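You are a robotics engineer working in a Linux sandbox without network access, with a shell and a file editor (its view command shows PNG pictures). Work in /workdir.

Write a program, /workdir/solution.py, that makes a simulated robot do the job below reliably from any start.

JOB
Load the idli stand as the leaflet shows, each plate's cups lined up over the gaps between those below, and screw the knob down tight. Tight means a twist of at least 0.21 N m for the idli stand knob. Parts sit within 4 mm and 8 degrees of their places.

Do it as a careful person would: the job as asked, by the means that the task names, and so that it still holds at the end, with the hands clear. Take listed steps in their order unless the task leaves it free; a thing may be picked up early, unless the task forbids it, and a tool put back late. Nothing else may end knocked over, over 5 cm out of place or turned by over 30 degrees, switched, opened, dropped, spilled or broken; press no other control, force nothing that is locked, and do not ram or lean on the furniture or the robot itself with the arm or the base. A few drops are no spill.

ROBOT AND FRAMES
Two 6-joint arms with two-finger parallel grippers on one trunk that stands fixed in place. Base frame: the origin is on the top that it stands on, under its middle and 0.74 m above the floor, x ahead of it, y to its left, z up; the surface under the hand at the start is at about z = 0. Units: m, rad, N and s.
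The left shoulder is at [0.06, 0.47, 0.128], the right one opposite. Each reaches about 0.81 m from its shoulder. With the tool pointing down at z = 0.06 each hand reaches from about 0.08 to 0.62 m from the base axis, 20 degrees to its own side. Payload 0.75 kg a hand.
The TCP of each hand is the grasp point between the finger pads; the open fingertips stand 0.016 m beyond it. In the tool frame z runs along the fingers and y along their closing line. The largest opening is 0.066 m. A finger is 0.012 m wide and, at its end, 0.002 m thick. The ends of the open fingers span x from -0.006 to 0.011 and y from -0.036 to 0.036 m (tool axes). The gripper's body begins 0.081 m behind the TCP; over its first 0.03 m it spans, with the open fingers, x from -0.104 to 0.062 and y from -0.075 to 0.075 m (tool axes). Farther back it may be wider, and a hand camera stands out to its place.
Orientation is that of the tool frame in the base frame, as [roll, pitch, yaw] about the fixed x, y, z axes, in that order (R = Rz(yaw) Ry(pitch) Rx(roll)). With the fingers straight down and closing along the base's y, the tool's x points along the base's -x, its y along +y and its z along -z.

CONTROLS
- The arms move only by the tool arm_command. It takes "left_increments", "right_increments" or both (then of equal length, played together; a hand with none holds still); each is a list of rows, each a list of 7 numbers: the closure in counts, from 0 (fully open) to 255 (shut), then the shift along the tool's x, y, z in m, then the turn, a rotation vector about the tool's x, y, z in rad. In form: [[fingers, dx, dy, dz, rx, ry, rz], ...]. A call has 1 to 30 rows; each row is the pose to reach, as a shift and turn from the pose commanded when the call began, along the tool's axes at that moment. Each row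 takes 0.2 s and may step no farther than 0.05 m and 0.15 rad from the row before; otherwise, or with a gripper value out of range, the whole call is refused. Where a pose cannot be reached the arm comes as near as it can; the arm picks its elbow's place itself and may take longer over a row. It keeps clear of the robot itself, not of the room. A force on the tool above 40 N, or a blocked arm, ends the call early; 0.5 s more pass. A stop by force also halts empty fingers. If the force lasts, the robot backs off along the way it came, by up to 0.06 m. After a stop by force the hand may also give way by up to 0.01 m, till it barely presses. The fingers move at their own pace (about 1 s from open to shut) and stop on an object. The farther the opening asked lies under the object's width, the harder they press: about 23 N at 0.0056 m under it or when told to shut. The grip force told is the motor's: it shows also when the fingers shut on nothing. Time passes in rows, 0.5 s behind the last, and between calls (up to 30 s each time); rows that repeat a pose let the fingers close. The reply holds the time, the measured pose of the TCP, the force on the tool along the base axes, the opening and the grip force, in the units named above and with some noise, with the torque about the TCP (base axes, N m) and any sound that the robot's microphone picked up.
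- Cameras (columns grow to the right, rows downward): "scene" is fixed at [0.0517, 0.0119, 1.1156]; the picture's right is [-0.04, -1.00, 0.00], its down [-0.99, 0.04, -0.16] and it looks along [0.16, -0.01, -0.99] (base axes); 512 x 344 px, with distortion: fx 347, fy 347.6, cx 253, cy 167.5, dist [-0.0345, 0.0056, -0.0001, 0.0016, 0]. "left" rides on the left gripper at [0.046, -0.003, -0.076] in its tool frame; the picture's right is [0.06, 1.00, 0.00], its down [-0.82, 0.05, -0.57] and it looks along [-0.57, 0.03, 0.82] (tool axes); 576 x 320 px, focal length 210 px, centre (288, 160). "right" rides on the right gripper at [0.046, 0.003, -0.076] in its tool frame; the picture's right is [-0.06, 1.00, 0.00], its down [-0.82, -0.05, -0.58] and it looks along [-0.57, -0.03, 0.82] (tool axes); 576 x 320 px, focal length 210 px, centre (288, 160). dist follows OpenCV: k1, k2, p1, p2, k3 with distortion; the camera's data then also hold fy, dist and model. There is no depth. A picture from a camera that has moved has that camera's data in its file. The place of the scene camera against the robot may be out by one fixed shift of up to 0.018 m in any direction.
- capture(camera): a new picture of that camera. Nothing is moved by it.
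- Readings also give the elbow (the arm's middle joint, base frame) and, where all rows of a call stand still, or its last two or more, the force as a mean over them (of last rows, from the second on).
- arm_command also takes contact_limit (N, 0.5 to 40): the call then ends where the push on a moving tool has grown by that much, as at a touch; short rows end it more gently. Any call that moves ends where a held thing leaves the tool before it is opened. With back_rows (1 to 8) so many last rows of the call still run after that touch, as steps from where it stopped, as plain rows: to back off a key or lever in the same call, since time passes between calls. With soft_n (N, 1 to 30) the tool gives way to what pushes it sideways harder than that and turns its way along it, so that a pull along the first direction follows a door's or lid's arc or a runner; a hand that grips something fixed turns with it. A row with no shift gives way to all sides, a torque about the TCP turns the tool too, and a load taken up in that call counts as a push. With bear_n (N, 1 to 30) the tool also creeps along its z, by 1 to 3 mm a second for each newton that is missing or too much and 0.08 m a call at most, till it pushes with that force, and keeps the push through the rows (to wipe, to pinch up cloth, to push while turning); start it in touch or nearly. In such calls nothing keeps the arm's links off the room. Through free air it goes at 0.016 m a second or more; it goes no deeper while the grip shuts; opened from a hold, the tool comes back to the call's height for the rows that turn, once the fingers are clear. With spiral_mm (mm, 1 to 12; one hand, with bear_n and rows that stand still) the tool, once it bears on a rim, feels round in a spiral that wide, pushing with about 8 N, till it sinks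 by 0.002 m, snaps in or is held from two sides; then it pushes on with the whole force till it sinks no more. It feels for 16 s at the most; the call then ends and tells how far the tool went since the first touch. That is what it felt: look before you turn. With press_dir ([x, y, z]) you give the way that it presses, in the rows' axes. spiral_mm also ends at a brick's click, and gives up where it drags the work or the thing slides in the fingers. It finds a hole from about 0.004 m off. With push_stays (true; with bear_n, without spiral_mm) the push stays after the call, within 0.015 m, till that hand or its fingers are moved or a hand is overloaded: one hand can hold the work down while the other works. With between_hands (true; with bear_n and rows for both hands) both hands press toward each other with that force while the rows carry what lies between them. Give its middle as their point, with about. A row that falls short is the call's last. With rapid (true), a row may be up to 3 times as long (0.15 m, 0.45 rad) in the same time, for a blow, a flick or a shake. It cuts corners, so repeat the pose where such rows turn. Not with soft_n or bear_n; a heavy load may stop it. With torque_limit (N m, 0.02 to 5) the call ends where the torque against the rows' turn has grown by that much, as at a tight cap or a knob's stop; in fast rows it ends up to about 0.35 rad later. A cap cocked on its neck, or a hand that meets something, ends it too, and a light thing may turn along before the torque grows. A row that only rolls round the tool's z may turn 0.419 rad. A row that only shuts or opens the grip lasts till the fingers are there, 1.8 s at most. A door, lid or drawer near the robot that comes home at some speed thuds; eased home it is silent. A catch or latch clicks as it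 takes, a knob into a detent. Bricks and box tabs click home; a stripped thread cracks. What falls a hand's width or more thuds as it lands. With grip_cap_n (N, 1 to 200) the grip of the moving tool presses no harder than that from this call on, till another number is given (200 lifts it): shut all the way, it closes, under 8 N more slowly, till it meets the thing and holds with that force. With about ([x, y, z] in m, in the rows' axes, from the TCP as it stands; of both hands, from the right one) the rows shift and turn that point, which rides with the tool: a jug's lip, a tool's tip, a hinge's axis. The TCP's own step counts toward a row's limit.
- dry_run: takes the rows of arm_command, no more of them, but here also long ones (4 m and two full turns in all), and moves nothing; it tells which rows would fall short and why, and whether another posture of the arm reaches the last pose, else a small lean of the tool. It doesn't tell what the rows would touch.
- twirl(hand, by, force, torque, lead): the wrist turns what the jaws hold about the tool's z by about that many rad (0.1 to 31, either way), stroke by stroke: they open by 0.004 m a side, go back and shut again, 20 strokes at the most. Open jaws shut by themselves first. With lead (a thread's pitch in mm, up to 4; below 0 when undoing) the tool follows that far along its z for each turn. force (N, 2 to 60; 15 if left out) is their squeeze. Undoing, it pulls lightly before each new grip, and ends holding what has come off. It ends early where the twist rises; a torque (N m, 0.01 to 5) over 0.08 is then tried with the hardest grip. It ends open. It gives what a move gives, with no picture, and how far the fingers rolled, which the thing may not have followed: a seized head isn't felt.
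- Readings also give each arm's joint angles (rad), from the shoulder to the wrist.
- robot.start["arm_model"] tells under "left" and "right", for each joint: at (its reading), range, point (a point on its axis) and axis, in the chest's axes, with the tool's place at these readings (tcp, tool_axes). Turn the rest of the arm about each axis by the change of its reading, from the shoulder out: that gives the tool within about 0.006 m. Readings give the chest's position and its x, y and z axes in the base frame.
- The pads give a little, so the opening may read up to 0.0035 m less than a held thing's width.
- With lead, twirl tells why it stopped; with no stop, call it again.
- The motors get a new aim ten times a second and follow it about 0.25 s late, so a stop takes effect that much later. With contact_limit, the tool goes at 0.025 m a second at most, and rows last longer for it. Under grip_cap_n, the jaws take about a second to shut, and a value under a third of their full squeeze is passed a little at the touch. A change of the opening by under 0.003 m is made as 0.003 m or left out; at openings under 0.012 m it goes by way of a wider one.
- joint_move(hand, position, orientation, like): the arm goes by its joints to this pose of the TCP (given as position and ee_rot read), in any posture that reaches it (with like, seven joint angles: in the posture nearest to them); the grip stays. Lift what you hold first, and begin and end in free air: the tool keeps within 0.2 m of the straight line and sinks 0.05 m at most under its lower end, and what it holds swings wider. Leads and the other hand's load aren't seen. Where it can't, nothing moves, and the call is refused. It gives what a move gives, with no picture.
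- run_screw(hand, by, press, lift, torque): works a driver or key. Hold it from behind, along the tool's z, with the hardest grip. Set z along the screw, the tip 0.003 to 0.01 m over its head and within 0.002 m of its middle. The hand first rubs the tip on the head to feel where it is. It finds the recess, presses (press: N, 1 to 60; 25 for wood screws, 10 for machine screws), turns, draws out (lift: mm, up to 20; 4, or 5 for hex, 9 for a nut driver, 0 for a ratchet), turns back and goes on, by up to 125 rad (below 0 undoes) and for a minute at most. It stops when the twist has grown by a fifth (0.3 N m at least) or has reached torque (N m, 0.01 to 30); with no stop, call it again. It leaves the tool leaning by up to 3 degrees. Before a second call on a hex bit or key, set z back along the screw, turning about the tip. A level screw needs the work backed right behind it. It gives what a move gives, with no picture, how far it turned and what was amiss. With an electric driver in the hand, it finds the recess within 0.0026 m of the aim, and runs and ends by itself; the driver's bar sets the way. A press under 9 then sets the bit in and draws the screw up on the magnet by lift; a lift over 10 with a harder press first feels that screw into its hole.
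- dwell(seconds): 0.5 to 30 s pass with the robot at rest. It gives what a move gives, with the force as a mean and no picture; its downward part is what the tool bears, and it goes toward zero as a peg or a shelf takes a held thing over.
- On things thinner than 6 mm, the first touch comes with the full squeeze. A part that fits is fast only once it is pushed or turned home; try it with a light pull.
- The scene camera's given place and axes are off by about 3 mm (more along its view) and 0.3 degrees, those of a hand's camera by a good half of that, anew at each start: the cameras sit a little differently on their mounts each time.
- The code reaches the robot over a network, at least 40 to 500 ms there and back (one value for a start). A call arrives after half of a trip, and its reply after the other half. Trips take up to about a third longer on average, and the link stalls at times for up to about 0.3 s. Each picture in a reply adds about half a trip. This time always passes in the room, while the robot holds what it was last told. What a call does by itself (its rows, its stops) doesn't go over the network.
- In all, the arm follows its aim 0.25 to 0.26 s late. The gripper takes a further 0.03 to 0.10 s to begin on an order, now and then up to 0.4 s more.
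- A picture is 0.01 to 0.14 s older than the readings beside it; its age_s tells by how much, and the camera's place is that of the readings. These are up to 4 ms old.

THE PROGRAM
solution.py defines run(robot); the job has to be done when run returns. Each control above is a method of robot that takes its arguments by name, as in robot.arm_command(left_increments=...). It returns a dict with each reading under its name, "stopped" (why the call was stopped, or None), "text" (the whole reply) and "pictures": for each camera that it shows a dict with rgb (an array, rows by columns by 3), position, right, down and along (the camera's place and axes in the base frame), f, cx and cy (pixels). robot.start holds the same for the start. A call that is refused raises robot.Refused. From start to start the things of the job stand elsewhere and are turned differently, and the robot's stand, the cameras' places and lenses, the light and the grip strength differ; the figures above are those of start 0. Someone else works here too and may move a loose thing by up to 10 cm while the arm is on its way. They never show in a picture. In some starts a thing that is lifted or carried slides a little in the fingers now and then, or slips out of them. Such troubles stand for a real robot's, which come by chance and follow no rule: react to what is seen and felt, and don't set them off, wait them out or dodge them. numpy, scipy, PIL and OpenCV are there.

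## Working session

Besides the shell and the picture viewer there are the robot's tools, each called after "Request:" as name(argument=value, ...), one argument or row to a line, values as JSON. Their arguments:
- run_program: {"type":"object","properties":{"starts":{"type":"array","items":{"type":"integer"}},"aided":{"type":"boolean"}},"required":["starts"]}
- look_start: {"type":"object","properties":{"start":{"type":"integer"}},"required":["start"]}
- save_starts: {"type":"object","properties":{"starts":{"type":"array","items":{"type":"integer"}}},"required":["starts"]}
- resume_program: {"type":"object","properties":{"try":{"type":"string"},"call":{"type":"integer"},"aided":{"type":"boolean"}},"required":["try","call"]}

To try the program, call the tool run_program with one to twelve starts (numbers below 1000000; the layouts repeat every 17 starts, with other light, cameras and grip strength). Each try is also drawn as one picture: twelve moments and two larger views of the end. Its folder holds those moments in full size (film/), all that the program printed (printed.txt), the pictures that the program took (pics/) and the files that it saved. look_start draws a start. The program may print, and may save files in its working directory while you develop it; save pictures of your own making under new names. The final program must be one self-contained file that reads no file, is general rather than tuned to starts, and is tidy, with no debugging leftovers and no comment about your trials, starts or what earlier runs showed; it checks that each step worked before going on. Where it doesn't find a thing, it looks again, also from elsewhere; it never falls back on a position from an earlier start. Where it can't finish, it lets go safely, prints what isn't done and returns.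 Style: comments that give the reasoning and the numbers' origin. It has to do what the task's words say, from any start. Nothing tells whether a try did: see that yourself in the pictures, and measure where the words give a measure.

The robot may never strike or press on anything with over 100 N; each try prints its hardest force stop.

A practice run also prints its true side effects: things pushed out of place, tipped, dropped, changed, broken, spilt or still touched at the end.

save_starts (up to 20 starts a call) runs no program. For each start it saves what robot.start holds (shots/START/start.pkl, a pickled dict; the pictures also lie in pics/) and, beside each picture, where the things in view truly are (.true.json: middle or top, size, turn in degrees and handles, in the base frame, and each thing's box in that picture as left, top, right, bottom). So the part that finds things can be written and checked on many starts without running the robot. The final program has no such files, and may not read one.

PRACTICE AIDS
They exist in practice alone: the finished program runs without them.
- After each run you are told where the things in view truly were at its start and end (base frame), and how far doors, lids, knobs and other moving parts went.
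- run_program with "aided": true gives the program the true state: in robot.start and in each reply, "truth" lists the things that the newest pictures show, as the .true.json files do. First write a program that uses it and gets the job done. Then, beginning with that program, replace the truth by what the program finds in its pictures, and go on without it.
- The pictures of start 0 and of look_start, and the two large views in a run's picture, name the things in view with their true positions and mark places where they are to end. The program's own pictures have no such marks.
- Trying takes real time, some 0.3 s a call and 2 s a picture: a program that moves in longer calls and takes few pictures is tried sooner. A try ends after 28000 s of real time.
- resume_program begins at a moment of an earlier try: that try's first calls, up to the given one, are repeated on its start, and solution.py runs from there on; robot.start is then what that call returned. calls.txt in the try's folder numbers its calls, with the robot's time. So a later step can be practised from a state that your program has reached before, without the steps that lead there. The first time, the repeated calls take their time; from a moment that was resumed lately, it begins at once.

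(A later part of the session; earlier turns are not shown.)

View /workdir/runs/045_start219/film.png

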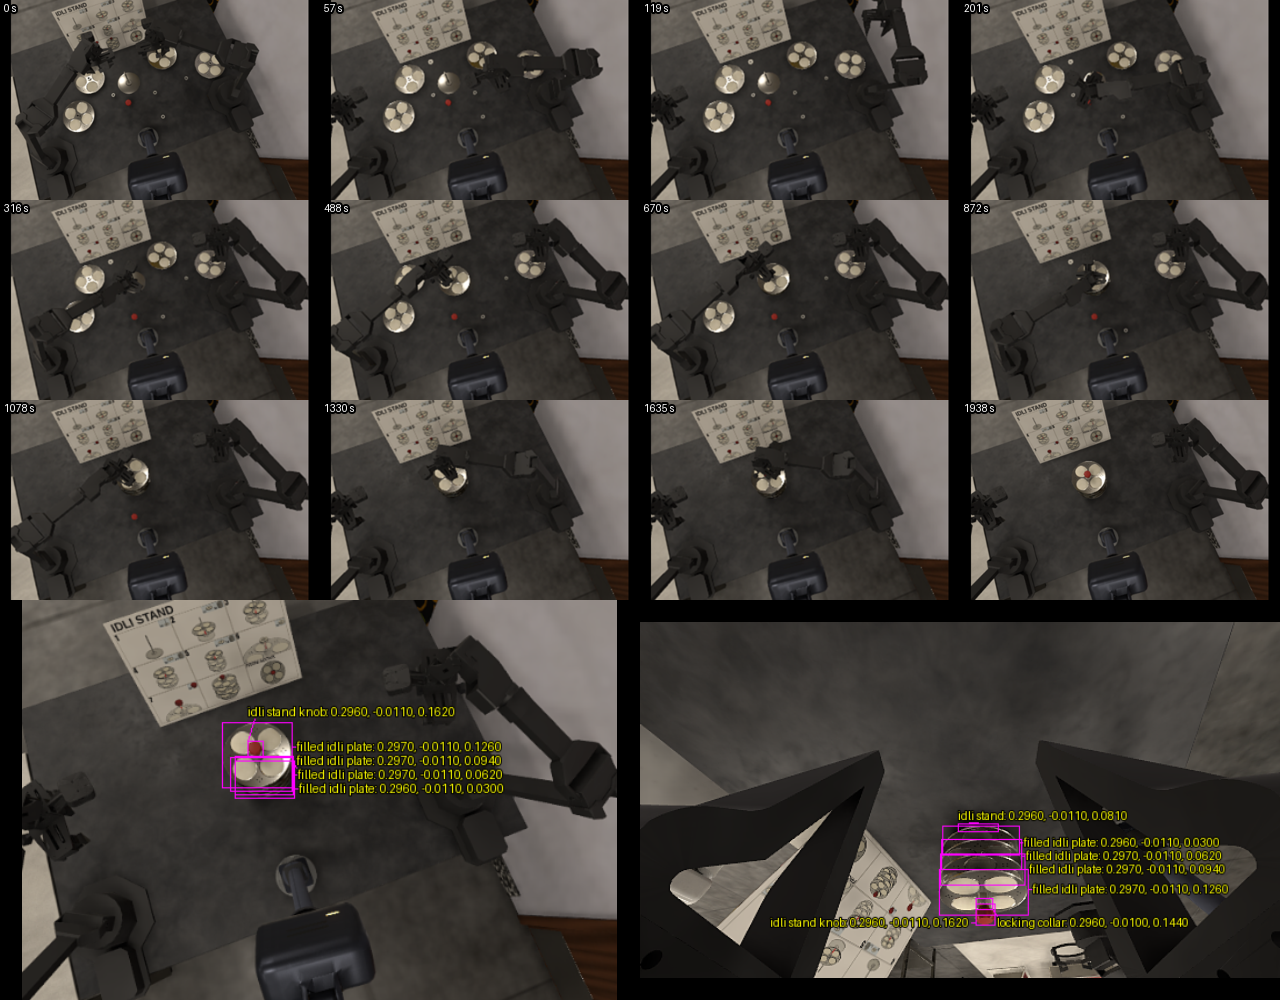

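```bash
cd /workdir && head -c 1500 runs/045_start219/calls.txt; echo; wc -l runs/045_start219/calls.txt; for d in runs/045_*; do echo $d $(wc -l < $d/calls.txt); done
```

```text
1 0.8 s joint_move
2 1.6 s joint_move
3 6.8 s arm_command
4 12.0 s arm_command
5 16.2 s arm_command
6 16.3 s capture
7 19.2 s arm_command
8 19.3 s capture
9 23.5 s arm_command
10 23.6 s capture
11 26.9 s arm_command
12 27.0 s capture
13 30.6 s arm_command
14 30.7 s capture
15 35.0 s arm_command
16 35.0 s capture
17 38.1 s arm_command
18 42.3 s arm_command
19 42.4 s capture
20 45.1 s arm_command
21 45.2 s capture
22 49.4 s arm_command
23 49.5 s capture
24 52.9 s arm_command
25 53.0 s capture
26 56.6 s arm_command
27 56.7 s capture
28 61.0 s arm_command
29 61.1 s capture
30 69.0 s arm_command
31 75.4 s arm_command
32 75.4 s capture
33 79.7 s arm_command
34 79.8 s capture
35 84.4 s arm_command
36 84.5 s capture
37 89.4 s arm_command
38 89.5 s capture
39 95.9 s arm_command
40 96.0 s capture
41 102.7 s arm_command
42 102.8 s capture
43 105.8 s arm_command
44 105.9 s capture
45 112.4 s arm_command
46 118.8 s arm_command
47 118.9 s capture
48 123.3 s arm_command
49 123.4 s capture
50 127.9 s arm_command
51 128.0 s capture
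52 132.8 s arm_command
53 132.9 s capture
54 139.2 s arm_command
55 139.3 s capture
56 145.9 s arm_command
57 146.0 s capture
58 148.9 s arm_command
59 148.9 s capture
60 158.9 s arm_command
61 164.9 s arm_command
62 165.0 s capture
63 166.5 s arm_command
64 166.6 s capture
65 168.0 s arm_command
66 169.2 s arm_command
67 169.3 s capture
68 170.5 s arm_command
69 171.7 s arm_command
70 172.9 s arm_command
71 174.5 s arm_command
72 175.7 s arm_command
73 177.1 s arm
1702 runs/045_start219/calls.txt
runs/045_start216 757
runs/045_start217 823
runs/045_start218 748
runs/045_start219 1702
runs/045_start220 827
runs/045_start221 1030
runs/045_start222 873
runs/045_start223 920
runs/045_start224 869
runs/045_start225 784
runs/045_start226 753
runs/045_start231 787
```

```bash
cd /workdir && awk '{print $1,$2,$4}' runs/045_start219/calls.txt | awk '{c[$3]++} END{for(k in c) print k,c[k]}'; awk '$2>1050 && $4!="arm_command"' runs/045_start219/calls.txt | awk '{printf "%s:%s:%s ", $1,$2,$4} END{print ""}' | fold -w 200; ls runs/045_start219/pics | tail -60
```

```text
joint_move 3
capture 586
arm_command 1113
690:1050.2:capture 691:1050.4:capture 694:1054.4:capture 697:1057.0:capture 706:1066.9:capture 709:1069.5:capture 718:1079.5:capture 721:1082.4:capture 734:1097.1:capture 737:1100.7:capture 749:1114.5
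:capture 752:1117.1:capture 765:1148.3:capture 769:1156.0:joint_move 776:1172.9:capture 778:1175.7:capture 780:1179.8:capture 782:1182.9:capture 784:1186.4:capture 786:1190.6:capture 789:1197.7:captur
e 791:1200.2:capture 793:1204.3:capture 795:1207.5:capture 797:1211.2:capture 799:1215.4:capture 801:1221.3:capture 803:1222.8:capture 806:1230.9:capture 808:1233.6:capture 811:1236.3:capture 822:1249
.1:capture 826:1263.1:capture 827:1263.2:capture 830:1267.0:capture 833:1269.5:capture 841:1278.1:capture 844:1280.7:capture 865:1304.6:capture 868:1309.2:capture 877:1319.0:capture 880:1321.8:capture
 882:1323.2:capture 884:1324.5:capture 886:1325.9:capture 888:1327.2:capture 890:1328.6:capture 892:1329.9:capture 894:1331.3:capture 896:1332.7:capture 898:1334.0:capture 900:1335.4:capture 903:1337.
9:capture 905:1339.9:capture 913:1348.4:capture 915:1349.8:capture 917:1351.2:capture 919:1352.5:capture 921:1353.9:capture 923:1355.2:capture 925:1356.6:capture 927:1358.0:capture 929:1359.3:capture 
931:1360.7:capture 933:1362.1:capture 935:1363.4:capture 937:1364.9:capture 939:1366.3:capture 941:1367.6:capture 943:1368.9:capture 945:1370.3:capture 947:1371.7:capture 949:1373.0:capture 951:1374.4
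:capture 953:1375.8:capture 955:1377.1:capture 957:1378.5:capture 959:1379.9:capture 961:1381.2:capture 963:1382.6:capture 965:1383.9:capture 967:1385.3:capture 969:1386.6:capture 971:1388.0:capture 9
73:1389.3:capture 975:1390.7:capture 977:1392.0:capture 979:1393.4:capture 981:1394.8:capture 983:1396.1:capture 985:1397.4:capture 987:1398.8:capture 989:1400.1:capture 991:1401.5:capture 993:1402.9:
capture 995:1404.2:capture 997:1405.6:capture 1000:1408.1:capture 1003:1412.7:capture 1012:1422.8:capture 1014:1424.2:capture 1016:1425.5:capture 1018:1426.8:capture 1020:1428.2:capture 1022:1429.5:ca
pture 1024:1430.9:capture 1026:1432.2:capture 1028:1433.6:capture 1030:1435.0:capture 1032:1436.3:capture 1034:1437.7:capture 1036:1439.0:capture 1038:1440.3:capture 1040:1441.7:capture 1042:1443.1:ca
pture 1044:1444.5:capture 1046:1445.8:capture 1048:1447.2:capture 1050:1448.5:capture 1052:1449.8:capture 1054:1451.2:capture 1056:1452.5:capture 1058:1453.9:capture 1060:1455.2:capture 1062:1456.6:ca
pture 1064:1458.0:capture 1066:1459.3:capture 1068:1460.7:capture 1070:1462.0:capture 1072:1463.4:capture 1074:1464.7:capture 1076:1466.1:capture 1078:1467.4:capture 1080:1468.8:capture 1082:1470.1:ca
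pture 1084:1471.5:capture 1086:1472.8:capture 1088:1474.2:capture 1090:1475.5:capture 1092:1476.9:capture 1094:1478.3:capture 1096:1479.7:capture 1098:1481.0:capture 1100:1482.4:capture 1102:1483.8:ca
pture 1104:1485.1:capture 1107:1487.7:capture 1110:1492.2:capture 1117:1499.5:capture 1119:1500.9:capture 1121:1502.3:capture 1123:1503.6:capture 1125:1505.0:capture 1127:1506.3:capture 1129:1507.7:ca
pture 1131:1509.0:capture 1133:1510.5:capture 1135:1511.8:capture 1137:1513.2:capture 1139:1514.5:capture 1141:1515.9:capture 1143:1517.3:capture 1145:1518.6:capture 1147:1520.0:capture 1149:1521.3:ca
pture 1151:1522.7:capture 1153:1524.0:capture 1155:1525.3:capture 1157:1526.7:capture 1159:1528.0:capture 1161:1529.4:capture 1163:1530.8:capture 1165:1532.1:capture 1167:1533.5:capture 1169:1534.8:ca
pture 1171:1536.2:capture 1173:1537.6:capture 1175:1538.9:capture 1177:1540.3:capture 1179:1541.6:capture 1181:1543.0:capture 1183:1544.3:capture 1185:1545.7:capture 1187:1547.0:capture 1189:1548.3:ca
pture 1191:1549.7:capture 1193:1551.0:capture 1195:1552.5:capture 1197:1553.8:capture 1199:1555.2:capture 1201:1556.5:capture 1203:1557.9:capture 1205:1559.2:capture 1207:1560.6:capture 1209:1561.9:ca
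pture 1212:1564.3:capture 1215:1568.9:capture 1222:1576.2:capture 1224:1577.6:capture 1226:1578.9:capture 1228:1580.3:capture 1230:1581.6:capture 1232:1583.0:capture 1234:1584.4:capture 1236:1585.7:ca
pture 1238:1587.1:capture 1240:1588.5:capture 1242:1589.8:capture 1244:1591.2:capture 1246:1592.6:capture 1248:1593.9:capture 1250:1595.3:capture 1252:1596.6:capture 1254:1598.0:capture 1256:1599.4:ca
pture 1258:1600.8:capture 1260:1602.1:capture 1262:1603.5:capture 1264:1604.8:capture 1266:1606.3:capture 1268:1607.6:capture 1270:1609.0:capture 1272:1610.4:capture 1274:1611.7:capture 1276:1613.1:ca
pture 1278:1614.5:capture 1280:1615.8:capture 1282:1617.2:capture 1284:1618.5:capture 1286:1619.9:capture 1288:1621.3:capture 1290:1622.6:capture 1292:1624.0:capture 1294:1625.3:capture 1296:1626.7:ca
pture 1298:1628.1:capture 1300:1629.4:capture 1302:1630.8:capture 1304:1632.2:capture 1306:1633.5:capture 1308:1634.9:capture 1310:1636.2:capture 1312:1637.6:capture 1314:1639.0:capture 1317:1641.5:ca
pture 1320:1646.0:capture 1326:1652.2:capture 1328:1653.5:capture 1330:1654.9:capture 1332:1656.3:capture 1334:1657.6:capture 1336:1659.0:capture 1338:1660.3:capture 1340:1661.7:capture 1342:1663.1:ca
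pture 1344:1664.6:capture 1346:1665.9:capture 1348:1667.3:capture 1350:1668.7:capture 1352:1670.0:capture 1354:1671.4:capture 1356:1672.8:capture 1358:1674.2:capture 1360:1675.5:capture 1362:1676.9:ca
pture 1364:1678.3:capture 1366:1679.7:capture 1368:1681.0:capture 1370:1682.4:capture 1372:1683.8:capture 1374:1685.1:capture 1376:1686.5:capture 1378:1688.1:capture 1380:1689.5:capture 1382:1690.8:ca
pture 1384:1692.2:capture 1386:1693.6:capture 1388:1695.0:capture 1390:1696.3:capture 1392:1697.7:capture 1394:1699.1:capture 1396:1700.5:capture 1398:1701.8:capture 1400:1703.2:capture 1402:1704.6:ca
pture 1404:1706.0:capture 1406:1707.3:capture 1408:1708.7:capture 1410:1710.1:capture 1412:1711.5:capture 1414:1712.8:capture 1416:1714.2:capture 1418:1715.6:capture 1421:1718.2:capture 1424:1722.8:ca
pture 1433:1732.5:capture 1435:1733.9:capture 1437:1735.3:capture 1439:1736.7:capture 1441:1738.0:capture 1443:1739.4:capture 1445:1740.8:capture 1447:1742.2:capture 1449:1743.6:capture 1451:1745.0:ca
pture 1453:1746.3:capture 1455:1747.7:capture 1457:1749.1:capture 1459:1750.5:capture 1461:1751.9:capture 1463:1753.2:capture 1465:1754.6:capture 1467:1756.0:capture 1469:1757.4:capture 1471:1758.8:ca
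pture 1473:1760.1:capture 1475:1761.5:capture 1477:1762.9:capture 1479:1764.3:capture 1481:1765.7:capture 1483:1767.1:capture 1485:1768.4:capture 1487:1769.8:capture 1489:1771.3:capture 1491:1772.7:ca
pture 1493:1774.1:capture 1495:1775.4:capture 1497:1776.8:capture 1499:1778.2:capture 1501:1779.5:capture 1503:1780.9:capture 1505:1782.2:capture 1507:1783.7:capture 1509:1785.1:capture 1511:1786.5:ca
pture 1513:1787.9:capture 1515:1789.2:capture 1517:1790.6:capture 1519:1792.0:capture 1521:1793.4:capture 1523:1794.7:capture 1525:1796.1:capture 1528:1798.5:capture 1531:1803.1:capture 1538:1810.4:ca
pture 1540:1811.8:capture 1542:1813.2:capture 1544:1814.5:capture 1546:1815.9:capture 1548:1817.3:capture 1550:1818.7:capture 1552:1820.1:capture 1554:1821.5:capture 1556:1822.8:capture 1558:1824.2:ca
pture 1560:1825.6:capture 1562:1827.0:capture 1564:1828.3:capture 1566:1829.7:capture 1568:1831.1:capture 1570:1832.5:capture 1572:1833.8:capture 1574:1835.2:capture 1576:1836.6:capture 1578:1837.9:ca
pture 1580:1839.3:capture 1582:1840.6:capture 1584:1842.0:capture 1586:1843.4:capture 1588:1844.8:capture 1590:1846.1:capture 1592:1847.5:capture 1594:1848.9:capture 1596:1850.2:capture 1598:1851.6:ca
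pture 1600:1853.0:capture 1602:1854.3:capture 1604:1855.7:capture 1606:1857.1:capture 1608:1858.4:capture 1610:1859.8:capture 1612:1861.2:capture 1614:1862.5:capture 1616:1863.9:capture 1618:1865.3:ca
pture 1620:1866.6:capture 1622:1868.0:capture 1624:1869.3:capture 1626:1870.7:capture 1628:1872.1:capture 1630:1873.4:capture 1633:1876.0:capture 1636:1880.6:capture 1644:1889.1:capture 1646:1890.5:ca
pture 1648:1891.9:capture 1650:1893.3:capture 1652:1894.6:capture 1654:1896.0:capture 1656:1897.3:capture 1658:1898.8:capture 1660:1900.2:capture 1662:1901.7:capture 1664:1903.1:capture 1666:1904.5:ca
pture 1668:1905.8:capture 1670:1907.2:capture 1672:1908.6:capture 1674:1910.0:capture 1676:1911.3:capture 1678:1912.7:capture 1680:1914.1:capture 1682:1915.4:capture 1684:1916.8:capture 1686:1918.1:ca
pture 1688:1919.5:capture 1690:1921.1:capture 1692:1922.4:capture 1694:1923.8:capture 1697:1926.1:capture 
923_right.json
923_right.png
926_right.json
926_right.png
935_right.json
935_right.png
938_right.json
938_right.png
940_right.json
940_right.png
942_right.json
942_right.png
944_right.json
944_right.png
946_right.json
946_right.png
948_right.json
948_right.png
951_right.json
951_right.png
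953_right.json
953_right.png
955_right.json
955_right.png
957_right.json
957_right.png
959_right.json
959_right.png
962_right.json
962_right.png
964_right.json
964_right.png
972_right.json
972_right.png
974_right.json
974_right.png
976_right.json
976_right.png
978_right.json
978_right.png
980_right.json
980_right.png
982_right.json
982_right.png
984_right.json
984_right.png
986_right.json
986_right.png
988_right.json
988_right.png
990_right.json
990_right.png
992_right.json
992_right.png
994_right.json
994_right.png
996_right.json
996_right.png
998_right.json
998_right.png
```

```bash
cd /workdir && grep -n "^def \|^class \|    def " solution.py
```

```text
50:def turn(vector):
54:def turn_vector(matrix):
60:def frame(position=(0, 0, 0), axes=None):
68:def twist(six):
73:def spin(axis, angle):
77:def inverse(pose):
81:def squared_up(pose):
87:def alike(pose, other):
92:def carry(pose, points):
96:def shifted(pose, shift):
100:def adjoint(pose):
108:def wrap(angle, period=2 * np.pi):
112:def unit(angle):
117:def attitude(heading, lean):
122:def upright(place, yaw):
126:def resting(kind, tilt):
134:def heading_of(tool):
138:def yaw_of(pose):
142:def read_pose(reply, side):
147:def camera_pose(picture):
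153:class Chain:
168:    def __init__(self, start, side):
178:    def to_wrist(self, pose):
181:    def drawn_in(self, pose, span):
186:    def joints(self, pose):
199:    def links(self, angles, faults=np.zeros((6, 6))):
207:    def true(self, read, errors, load):
229:class View:
232:    def __init__(self, picture, side, chain, width, load):
250:    def project(self, points):
254:    def sees(self, points):
265:def sample(image, pixels, how=cv2.INTER_LINEAR):
270:def outline(thing, eye, focal):
277:    def circle(radius, z, polarity, half=0, at=(0, 0, 0)):
284:    def flanks(radius, low, high, polarity):
294:    def bore(top):
348:class Contour:
351:    def __init__(self, view, thing, pose):
364:    def lay(self, motion):
377:    def steps(self, pixels, normals, half):
382:    def search(self, prior):
400:    def edges(self, pixels, normals, reach):
412:def align(contours, prior):
446:def refit(view, thing, pose, tool):
457:    def fit(start, spreads):
474:class Thing:
475:    def __init__(self, kind, index):
484:class World:
492:    def __init__(self, chains):
499:    def add(self, kind, place, spread, on=None):
505:    def put(self, thing, place, spread, on=None):
516:    def loosen(self, things, spread):
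522:    def place(self, thing):
525:    def yaw(self, thing):
528:    def foot(self, thing):
531:    def pose(self, thing):
534:    def turn_to(self, thing, yaw):
537:    def all(self, kind):
540:    def apart(self, thing, place):
543:    def true(self, side, read, load):
546:    def camera(self, view):
549:    def observe(self, view, things):
587:class Mishap(Exception):
591:class Arm:
605:    def __init__(self, robot, side, world):
616:    def read(self):
620:    def width(self):
624:    def twist(self):
629:    def rolled(self):
634:    def load(self):
638:    def tool(self):
642:    def camera(self):
646:    def part(self):
650:    def holding(self, part):
654:    def to_read(self, tool):
661:    def regain(self):
671:    def play(self, poses):
688:    def fingers(self, opening):
692:    def roll(self, angle, pace=0.21):
701:    def press(self, newtons):
709:    def fits(self, thing):
714:    def path(self, start, goal, polar=False):
736:    def follow(self, poses):
750:    def move(self, *tools, polar=False):
758:    def rise(self):
762:    def step(self, tool):
775:    def settle(self, tool, across=0.8 * MM, along=1.2 * MM, tries=8):
784:    def look(self):
798:class Chart:
811:    def __init__(self, view, camera, height, image):
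820:    def place(cls, index):
824:    def within(cls, place, radius):
827:    def rings(self, rings):
841:def likeness(world, views, kind, z):
858:def posture(world, views, kind, place):
883:def leaflet_distance(world, views):
918:def grasp(kind, place, heading, lean, tilt=0.0):
930:def next_tilt(tilt):
935:def aloft(tool):
941:def drawn_back(tool, distance):
945:def box(*spans):
963:def ease(chain, tool):
972:class Room:
975:    def __init__(self, world, leaflet, loose, stand=None, level=0):
994:    def gaps(self, points):
1002:    def free_radius(self, places):
1006:    def clearance(self, points):
1010:    def merit(self, chain, tool, kind):
1019:    def best_hold(self, chain, kind, grip, poses):
1026:class Scene:
1038:    def __init__(self, robot):
1048:    def loose(self, kind=None):
1054:    def plates(self):
1058:    def rod(self):
1062:    def marker(self):
1066:    def showing(self):
1072:    def room(self, level=None, without=()):
1076:    def view(self, arm):
1083:    def look(self, arm):
1092:    def shows(self, arm, thing):
1096:    def confirm(self, arm, thing):
1100:    def watch_stand(self, arm):
1113:    def go_to_outlook(self, arm, outlook):
1119:    def hand_over(self, arm=None):
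1127:    def lacking(self):
1130:    def survey(self):
1158:    def find(self, kind, views, lying=False):
1177:    def find_stand_again(self, views):
1189:    def stand_moved(self, shift, turned=0.0):
1196:class Job(Scene):
1212:    def __init__(self, robot):
1220:    def gap_yaw(self, level):
1224:    def best_seat(self, arm, level, grip):
1231:    def best_way(self, thing, foot, room, leans=(LEAN,), headings=None, arms=None, level=None):
1249:    def way_to_right(self, thing, foot, room):
1258:    def turns(self):
1264:    def way_to_seat(self, thing, level, foot=None):
1271:    def free_spot(self, thing, level, arm, grip, tilt, least=0.1):
1299:    def knob_reach(self, places):
1302:    def spot_for_stand(self):
1317:    def hover(self, thing, way):
1326:    def close_on(self, thing, way):
1329:        def above(rise):
1348:    def take(self, thing, way):
1355:    def lift(self, arm):
1366:    def check_grip(self, arm):
1379:    def let_go(self, arm):
1386:    def lower(self, arm, pose):
1388:        def at(height):
1402:    def set_down(self, arm, foot):
1415:    def relocate(self, thing, level, way, tilt, least=0.1):
1427:    def move_aside(self, thing, level, least, margin=6 * MM):
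1438:    def stand_up(self, thing, level):
1445:    def make_room(self, thing, level):
1454:    def examine(self, thing):
1471:    def shift_stand(self, spot):
1481:    def inspect(self, arm, thing):
1489:    def sink(self, arm, poses, slack=1.5 * MM):
1500:    def on_rod(self, arm):
1507:    def thread(self, arm):
1512:        def at(height):
1533:    def seat(self, arm, at):
1554:    def stacked(self, thing, yaw):
1562:    def cover(self):
1569:    def check_top(self):
1581:    def turn_plate(self):
1591:    def sight_rod(self, arm):
1599:    def try_knob(self, arm):
1611:    def follow_stand(self, arm):
1619:    def stroke(self, arm):
1637:    def screw_down(self, arm):
1666:    def advance(self):
1717:    def recover(self):
1733:    def work(self):
1747:    def withdraw(self):
1757:    def report(self):
1766:def run(robot):
```

```bash
cd /workdir && sed -n 1,48p solution.py; sed -n 587,796p solution.py
```

```text
"""Loads the idli stand: four times a spacer and a plate, then the collar, then the knob, screwed tight.

Each plate is turned an eighth of a turn from the one below, which puts its four cups over the gaps.

The bores leave the rod well under a millimetre of play, while the hands' read poses are millimetres and
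degrees off. So every move rests on the hand cameras:

- `World` fits the parts' outlines to each picture, and so learns both where they are and how the arms err.
- `Arm` moves a hand to a true pose, making up for those errors and for the joints' friction.
- `Scene` finds the things, and notices when one is no longer where it was.
- `Job` picks the next step from what is known, does it and checks it. After a `Mishap` (a slip, a drop, a
  thing moved by someone else) it empties the hands, looks for everything again and goes on from there.

Poses are 4 x 4 matrices in the base frame; units are m, rad and N.
"""
import copy
from collections import Counter, namedtuple
from itertools import product

import cv2
import numpy as np

MM = 1e-3
DEG = np.pi / 180
UP = np.array([0.0, 0.0, 1.0])
QUARTER = np.pi / 2
ALL_ROUND = np.arange(24) * 15 * DEG

# ---------------------------------------------------------------- the parts
# Sizes measured in close-up pictures. A part's frame lies on its axis, at the
# level where it would touch the table.
HEIGHT = {"spacer": 17 * MM, "collar": 9 * MM, "plate": 27 * MM, "knob": 26 * MM, "stand": 162 * MM}
RADIUS = {"spacer": 9.5 * MM, "collar": 14.2 * MM, "plate": 83 * MM, "knob": 16.4 * MM, "stand": 60.3 * MM}
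HUB_RADIUS = 10 * MM
SHEET = 14 * MM           # top of a plate's sheet, and of the batter
CUP_RING, CUP_RADIUS = 46.6 * MM, 28.5 * MM
BORE, CHAMFER = 4.3 * MM, 1.0 * MM
FOOT = 3.6 * MM           # thickness of the stand's disc
ROD_RADIUS, THREAD_RADIUS, THREAD_LENGTH = 3.7 * MM, 4.0 * MM, 14 * MM
COUNTERBORE = 5.5 * MM    # the knob slips this far over the rod before its thread begins
# The parts that can topple when they fall: their profiles (radius, height), the height of their thickest part's middle,
# and the tilts at which they come to rest. The knob has a head, a neck and a brass end; at 58 degrees it leans on that.
PROFILE = {"spacer": np.array([[9.5, 0], [9.5, 17]]) * MM,
           "knob": np.array([[9.5, 0], [10, 2.7], [10, 9], [15.9, 11], [15.9, 22.8], [13, 26]]) * MM}
MIDDLE = {"spacer": 8.5 * MM, "knob": 17 * MM}
TILTS = {"spacer": (QUARTER,), "knob": (58 * DEG, QUARTER, 138 * DEG, np.pi)}


class Mishap(Exception):
    """A step did not work out. The job takes a fresh look and goes on from what it finds."""


class Arm:
    """Moves one hand to true poses. Commands and readings are in the motors' terms; the world translates."""

    FULL_OPENING = 0.066
    # How far a command must lead each joint, going up and going down in angle, before
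    # friction lets it follow (rad). Gravity makes the two unequal. The values are on
    # the low side, so as not to overshoot; every small step corrects them.
    LEAD = {1: np.array([1, -3, -1, 3, 2, 3]) * 1e-3, -1: np.array([-1.5, -34, -12, -4, -7, -4]) * 1e-3}
    SLACK = np.array([0.8, 2.5, 4, 6, 6, 6]) * 1e-3          # a joint is not reversed for less: it jitters as much
    MORE_LEAD = np.array([5, 28, 14, 14, 10, 12]) * 1e-3     # the most that friction adds to that in any posture
    STOPS = np.array([3.0, 1.39, 2.88, 3.0, 2.17, 3.0])      # just short of the joints' ends, which would end a call
    EASY_SPAN = 0.585                                        # shoulder to wrist with the elbow bent by half a radian
    STIFFNESS = {1: 160, 2: 350}                             # of shoulder and elbow, N m a radian

    def __init__(self, robot, side, world):
        self.robot, self.side, self.world, self.chain = robot, side, world, world.chains[side]
        self.reply = robot.start
        self.opening = self.FULL_OPENING
        self.lead, self.way = dict(self.LEAD), np.ones(6)
        self.held = None     # the thing in the fingers
        self.grip = None     # and its pose in the camera's frame
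        self.aim = self.read
        self.regain()

    @property
    def read(self):
        return read_pose(self.reply, self.side)

    @property
    def width(self):
        return self.reply[self.side + "_width"]

    @property
    def twist(self):
        """The torque against a clockwise turn of an upright hand, with the wrist's own friction in it."""
        return -self.read[:3, 2] @ self.reply[self.side + "_ft_torque"]

    @property
    def rolled(self):
        """The last joint's commanded angle."""
        return self.chain.joints(self.aim)[5]

    @property
    def load(self):
        return float(bool(self.held) and self.held.kind in ("plate", "stand"))

    @property
    def tool(self):
        return self.world.true(self.side, self.read, self.load)[0]

    @property
    def camera(self):
        return self.world.true(self.side, self.read, self.load)[1]

    @property
    def part(self):
        """The true pose of the held thing."""
        return self.camera @ self.grip

    def holding(self, part):
        """The tool pose that gives the held thing this pose."""
        return part @ inverse(self.part) @ self.tool

    def to_read(self, tool):
        """The reading at which the tool truly has this pose."""
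        read = tool
        for _ in range(4):
            read = read @ inverse(self.world.true(self.side, read, self.load)[0]) @ tool
        return read

    def regain(self):
        """Rows count from the commanded pose, which is unknown after a stop. An absolute move sets it anew."""
        self.aim = self.read
        try:
            self.reply = self.robot.joint_move(hand=self.side, position=self.reply[self.side + "_position"],
                                               orientation=self.reply[self.side + "_ee_rot"],
                                               like=self.reply[self.side + "_joint angles"])
        except self.robot.Refused:
            pass     # then the reading is the best guess, good to about a centimetre

    def play(self, poses):
        counts = int(round(255 * (1 - self.opening / self.FULL_OPENING)))
        for first in range(0, len(poses), 30):
            steps = [inverse(self.aim) @ pose for pose in poses[first:first + 30]]
            rows = [[counts, *map(float, step[:3, 3]), *map(float, turn_vector(step[:3, :3]))] for step in steps]
            try:
                self.reply = self.robot.arm_command(**{self.side + "_increments": rows})
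            except self.robot.Refused as refusal:
                raise Mishap(f"the {self.side} arm refused a move: {refusal}") from refusal
            self.aim = squared_up(self.aim @ steps[-1])
            # Friction leaves the tool up to 3 cm off its command; more means that it has fallen short.
            short = "out of reach" in self.reply["text"] or np.linalg.norm((self.read - self.aim)[:3, 3]) > 0.05
            if self.reply["stopped"] or short:
                reason = self.reply["stopped"] or "it fell short"
                self.regain()
                raise Mishap(f"the {self.side} arm stopped: {reason}")

    def fingers(self, opening):
        self.opening = opening
        self.play([self.aim] * 3)

    def roll(self, angle, pace=0.21):
        """Turns the last joint alone, by `pace` a row."""
        # In calls of under half a turn, beyond which a rotation vector would be ambiguous.
        calls = int(abs(angle) / 2.6) + 1
        count = int(abs(angle) / calls / pace) + 1
        for _ in range(calls):
            rows = [self.aim @ spin(2, angle * share) for share in np.arange(1, count + 1) / count / calls]
            self.play(rows + rows[-1:] * 2)

    def press(self, newtons):
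        """Adds this much downward push. Done joint by joint, since a lower pose would also push sideways."""
        angles = self.chain.joints(self.aim)
        links = self.chain.links(angles)
        for j, stiffness in self.STIFFNESS.items():
            angles[j] += newtons * np.linalg.norm((links[6] - links[j])[:2, 3]) / stiffness
        self.play(self.path(self.aim, self.chain.links(angles)[6]))

    def fits(self, thing):
        """Whether the shut fingers span the part's width, or its length if it lies. The pads give by up to 3.5 mm."""
        sizes = [GRIP_WIDTH[thing.kind]] + [HEIGHT[thing.kind]] * (thing.tilt == QUARTER)
        return any(-5.5 * MM < self.width - size < 4 * MM for size in sizes)

    def path(self, start, goal, polar=False):
        """Rows from one pose to another: straight, or swung round the shoulder so as to keep clear of it."""
        hub, ends = frame(self.chain.shoulder), []
        for pose in (start, goal):
            bearing = polar * np.arctan2(*(pose - hub)[1::-1, 3])
            local = spin(2, -bearing) @ inverse(hub) @ pose
            # The heading is taken the way round that passes the arm's own direction, not the wrist's stop.
            heading = polar * heading_of(local)
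            ends.append((bearing, heading, local[:3, 3], turn(-UP * heading) @ local[:3, :3]))
        (bearing, heading, first, axes), (last_bearing, last_heading, last, last_axes) = ends
        swing, veer, tip = last_bearing - bearing, last_heading - heading, turn_vector(last_axes @ axes.T)
        length = np.hypot(np.linalg.norm(last - first), swing * max(first[0], last[0]))
        # Rows may be 0.05 m and 0.15 rad long, of which the friction's lead takes up to a third.
        # The ends are eased, which makes the middle rows 1.57 times the mean.
        count = int(1.57 * max(length / 0.028, np.hypot(np.linalg.norm(tip), swing + veer) / 0.1)) + 1
        rows = [hub @ spin(2, bearing + share * swing)
                @ frame(first + share * (last - first), turn(UP * (heading + share * veer)) @ turn(share * tip) @ axes)
                for share in (1 - np.cos(np.pi * np.arange(1, count + 1) / count)) / 2]
        # A hand that turns on its way can take the wrist farther out than at either end.
        span = max(self.EASY_SPAN, *(np.linalg.norm(self.chain.to_wrist(pose)) for pose in (start, goal)))
        return [self.chain.drawn_in(row, span) for row in rows] if polar else rows

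    def follow(self, poses):
        """Goes through read poses, each joint commanded past its goal by the lag that friction gives it."""
        at, rows = self.chain.joints(self.read), [self.aim]
        for pose in poses:
            want = self.chain.joints(pose)
            self.way = np.where(wrap(want - at) * self.way < -self.SLACK, -self.way, self.way)
            at = np.where(wrap(want - at) * self.way > 0, want, at)
            angles = want + np.where(self.way > 0, self.lead[1], self.lead[-1])
            row = self.chain.links(np.clip(angles, -self.STOPS, self.STOPS))[6]
            step = inverse(rows[-1]) @ row
            fits = np.linalg.norm(step[:3, 3]) < 0.048 and np.linalg.norm(turn_vector(step[:3, :3])) < 0.145
            rows += [row] if fits else self.path(rows[-1], row)
        self.play(rows[1:] + rows[-1:] * 2)     # two rows at rest let the arm catch up

    def move(self, *tools, polar=False):
        """Goes through true tool poses in free air, to within some millimetres."""
        poses = [self.read]
        for tool in tools:
            poses += self.path(poses[-1], self.to_read(tool), polar)
        self.lead = dict(self.LEAD)
        self.follow(poses[1:])

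    def rise(self):
        if aloft(self.tool)[2, 3] > self.tool[2, 3] + 0.01:
            self.move(aloft(self.tool))

    def step(self, tool):
        """A short move that also learns the friction here, and so ends within about a millimetre."""
        goal = self.to_read(tool)
        want = self.chain.joints(goal)
        need = wrap(want - self.chain.joints(self.read))
        self.follow(self.path(self.read, goal))
        left = wrap(want - self.chain.joints(self.read))
        for sign, usual in self.LEAD.items():
            # Half of what is left over is learnt, the rest being jitter. The bound keeps the lead
            # from winding up against something that blocks the tool.
            lead = self.lead[sign] + 0.5 * left * (self.way == sign) * (need * sign > 0)
            self.lead[sign] = usual + np.clip(lead - usual, -self.MORE_LEAD, self.MORE_LEAD)

    def settle(self, tool, across=0.8 * MM, along=1.2 * MM, tries=8):
        """Steps until the tool is this near its goal sideways and in height. Returns how far off and above it is."""
        for _ in range(tries):
            self.step(tool)
            miss = (self.tool - tool)[:3, 3]
            if np.hypot(*miss[:2]) < across and abs(miss[2]) < along:
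                break
        return np.hypot(*miss[:2]), miss[2]

    def look(self):
        picture = self.robot.capture(camera=self.side)["pictures"][self.side]
        view = View(picture, self.side, self.chain, self.width, self.load)
        if self.held:
            kind = self.held.kind
            view.blinds.append((self.grip @ frame(UP * SHEET), RADIUS[kind] + 3 * MM) if kind == "plate" else
                               (frame(carry(self.grip, UP * HEIGHT[kind] / 2)), RADIUS[kind] + 6 * MM))
        return view


# ------------------------------------------------------------ finding things
LIKELY = 0.38     # a part scores 0.4 to 0.7 in `likeness`; print and reflections stay under 0.35
```

```bash
cd /workdir && sed -n 1020,1200p solution.py
```

```text
        """The merit of the best of these poses for a part that has the pose `grip` in the tool frame, and that pose."""
        return max(((self.merit(chain, pose @ inverse(grip), kind), pose) for pose in poses),
                   key=lambda option: option[0], default=(-1.0, None))


# ------------------------------------------------------------- what is where
class Scene:
    """Finds the things with the hand cameras and keeps track of them."""

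    # Where a hand looks from: x, y toward its own side, z, heading toward its own side, lean (m, degrees).
    # The second round is for what the first has not shown.
    ROUNDS = ([(0.20, 0.42, 0.30, -20, 0), (0.31, 0.42, 0.28, 0, -15), (0.30, 0.20, 0.28, -20, -14),
               (0.20, 0.20, 0.30, -50, 0), (0.15, 0.20, 0.28, -90, -15), (0.25, 0.25, 0.26, -45, 15)],
              [(0.28, 0.52, 0.25, 20, -20), (0.36, 0.30, 0.25, -10, -20), (0.38, 0.14, 0.25, -70, -5),
               (0.24, 0.14, 0.25, -135, -10), (0.12, 0.14, 0.25, -40, -10), (0.14, 0.28, 0.25, -140, -20),
               (0.28, 0.30, 0.25, -170, -10)])
    REST = (0.22, 0.37, 0.27, -75, 5)     # out of the other hand's way, with the stand in view

    def __init__(self, robot):
        self.world = World({side: Chain(robot.start, side) for side in ("left", "right")})
        self.arms = [Arm(robot, side, self.world) for side in self.world.chains]
        self.parked = []
        self.stand = None
        self.stack = []          # the parts on the rod, from below
        self.leaflet = None      # distance from the leaflet, on the chart's grid
        self.surveyed = False
        self.astray = set()      # kinds of which a part has left the table and may have fallen since

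    def loose(self, kind=None):
        """The parts on the table: upright ones first, and of those the nearest to the stand."""
        taken = [self.stand] + self.stack + [arm.held for arm in self.arms]
        things = [thing for thing in self.world.things if thing not in taken and kind in (None, thing.kind)]
        return sorted(things, key=lambda thing: thing.tilt + self.world.apart(thing, self.rod) if self.stand else 0)

    def plates(self):
        return [thing for thing in self.stack if thing.kind == "plate"]

    @property
    def rod(self):
        return self.world.place(self.stand) * [1, 1, 0]

    @property
    def marker(self):
        """What shows best where the stand is: its top plate, or else its own disc."""
        return ([self.stand] + self.plates())[-1]

    def showing(self):
        """The stand and what no plate covers on it."""
        if not self.stand or any(arm.held is self.stand for arm in self.arms):
            return []
        return [self.stand] + self.stack[self.stack.index(self.marker) if self.plates() else 0:]

    def room(self, level=None, without=()):
        loose = [thing for thing in self.loose() if thing not in without]
        return Room(self.world, self.leaflet, loose, None if level is None else self.stand, level)

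    def view(self, arm):
        view = arm.look()
        from_world = inverse(self.world.camera(view))
        view.blinds += [(from_world @ self.world.pose(thing) @ frame(UP * SHEET), RADIUS[thing.kind] + 3 * MM)
                        for thing in self.stack if thing.kind in ("plate", "knob")]
        return view

    def look(self, arm):
        """Takes a picture and learns from it. Returns it and the things that it confirms."""
        view = self.view(arm)
        known = [thing for thing in self.loose() if not thing.doubtful]
        seen, missed = self.world.observe(view, known + self.showing())
        for thing in seen + missed:
            thing.misses = 0 if thing in seen else thing.misses + 1
        return view, seen

    def shows(self, arm, thing):
        # A second picture, in case the grain spoilt the first.
        return any(thing in self.look(arm)[1] for _ in range(2))

    def confirm(self, arm, thing):
        if not self.shows(arm, thing):
            raise Mishap(f"the {thing.kind} is not where it was seen")

    def watch_stand(self, arm):
        """Has the resting hand make sure that the stand has stayed, before `arm` comes down without seeing it."""
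        other, = (other for other in self.arms if other is not arm)
        view = self.view(other)
        hand = inverse(self.world.camera(view)) @ arm.tool @ frame(-UP * 0.07)
        view.blinds.append((frame(hand[:3, 3]), 0.11))
        trial = copy.copy(self.world)     # from that far off it can tell a move, but not refine the place
        trial.cov = trial.cov.copy()
        trial.loosen([self.marker], [4 * MM, 4 * MM, 0, 0.05])
        _, missed = trial.observe(view, [self.marker])
        if missed or trial.apart(self.marker, self.world.place(self.marker)) > 6 * MM:
            raise Mishap("the stand is not where it was seen")

    def go_to_outlook(self, arm, outlook):
        x, y, z, heading, lean = outlook
        sign = np.sign(arm.chain.shoulder[1])
        arm.opening = Arm.FULL_OPENING
        arm.move(frame([x, sign * y, z], attitude(sign * heading * DEG, lean * DEG)), polar=True)

    def hand_over(self, arm=None):
        """Gives the table to this arm: any other goes to its rest."""
        for other in self.arms:
            if other is not arm and other not in self.parked:
                other.rise()
                self.go_to_outlook(other, self.REST)
        self.parked = [other for other in self.arms if other is not arm]

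    def lacking(self):
        return [kind for kind in RADIUS if len(self.world.all(kind)) < max(ORDER.count(kind), 1)]

    def survey(self):
        """Forgets the loose parts and finds them afresh."""
        world, views, sightings = self.world, [], 0
        world.things = [thing for thing in world.things if thing not in self.loose()]
        self.hand_over()
        for outlooks in self.ROUNDS:
            for arm in self.arms:
                self.hand_over(arm)
                for outlook in outlooks:
                    self.go_to_outlook(arm, outlook)
                    view, seen = self.look(arm)
                    views.append(view)
                    sightings += self.marker in seen
                    # Plates are found at once: they calibrate the arm for the pictures to come.
                    self.find("plate", views[-1:])
            if self.stand and (sightings < 3 or self.marker.misses > 1):
                self.find_stand_again(views)
            for kind in ("plate", "stand", "knob", "collar", "spacer"):
                self.find(kind, views)
            if not self.lacking():
                break
        self.find("spacer", views, lying=True)
        if not self.stand:
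            raise Mishap("the stand was not found")
        if self.leaflet is None:
            self.leaflet = leaflet_distance(world, views)
        self.surveyed = True

    def find(self, kind, views, lying=False):
        world = self.world
        if kind not in self.lacking():
            return
        score, yaw = likeness(world, views, "lying " * lying + kind, 0.0)
        for thing in world.things:
            score[Chart.within(world.place(thing), 0.8 * (RADIUS[thing.kind] + RADIUS[kind]))] = 0
        while kind in self.lacking() and score.max() > LIKELY:
            cell = score.argmax()
            spread = [0.02, 0.02, 0.1 * MM, 0.08] if kind == "plate" else [3 * MM, 3 * MM, 0.1 * MM, 0.0]
            thing = world.add(kind, [*Chart.place(cell), yaw.flat[cell]], spread)
            # From up here a toppled knob looks like an upright one, and a lying spacer like a faint upright one.
            thing.doubtful = lying or kind in self.astray and (kind == "knob" or kind == "spacer" and score.max() < 0.5)
            score[Chart.within(Chart.place(cell), 1.6 * RADIUS[kind])] = 0
            if not thing.doubtful and not sum(len(world.observe(view, [thing])[0]) for view in views):
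                world.things.remove(thing)
            elif kind == "stand":
                self.stand = thing

    def find_stand_again(self, views):
        world, marker = self.world, self.marker
        score, yaw = likeness(world, views, marker.kind, world.place(marker)[2])
        score[~Chart.within(self.rod, 0.13)] = 0     # nobody moves it by more than 10 cm
        cell = score.argmax()
        if score.max() < LIKELY:
            raise Mishap("the stand was not found again")
        self.stand_moved(Chart.place(cell) - self.rod, yaw.flat[cell] - world.yaw(marker))
        for view in views:
            view.blinds = []
            world.observe(view, [marker])

    def stand_moved(self, shift, turned=0.0):
        for thing in [self.stand] + self.stack:
            self.world.mean[thing.index:thing.index + 4] += [*shift[:2], 0, turned]
        self.world.loosen([self.stand] + self.stack, [3 * MM, 3 * MM, 0, 0.05])


# ------------------------------------------------------------------ the job
class Job(Scene):
    FAIR, NARROW = 0.5, 0.3     # grades of merit
    # Farther than this from the shoulder, an upright hand over the rod has the arm nearly straight.
    KNOB_REACH = 0.505
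    # Offsets tried if a bore misses the rod. The chamfers take up 2.3 mm, so these leave no gap. Their x is toward
```

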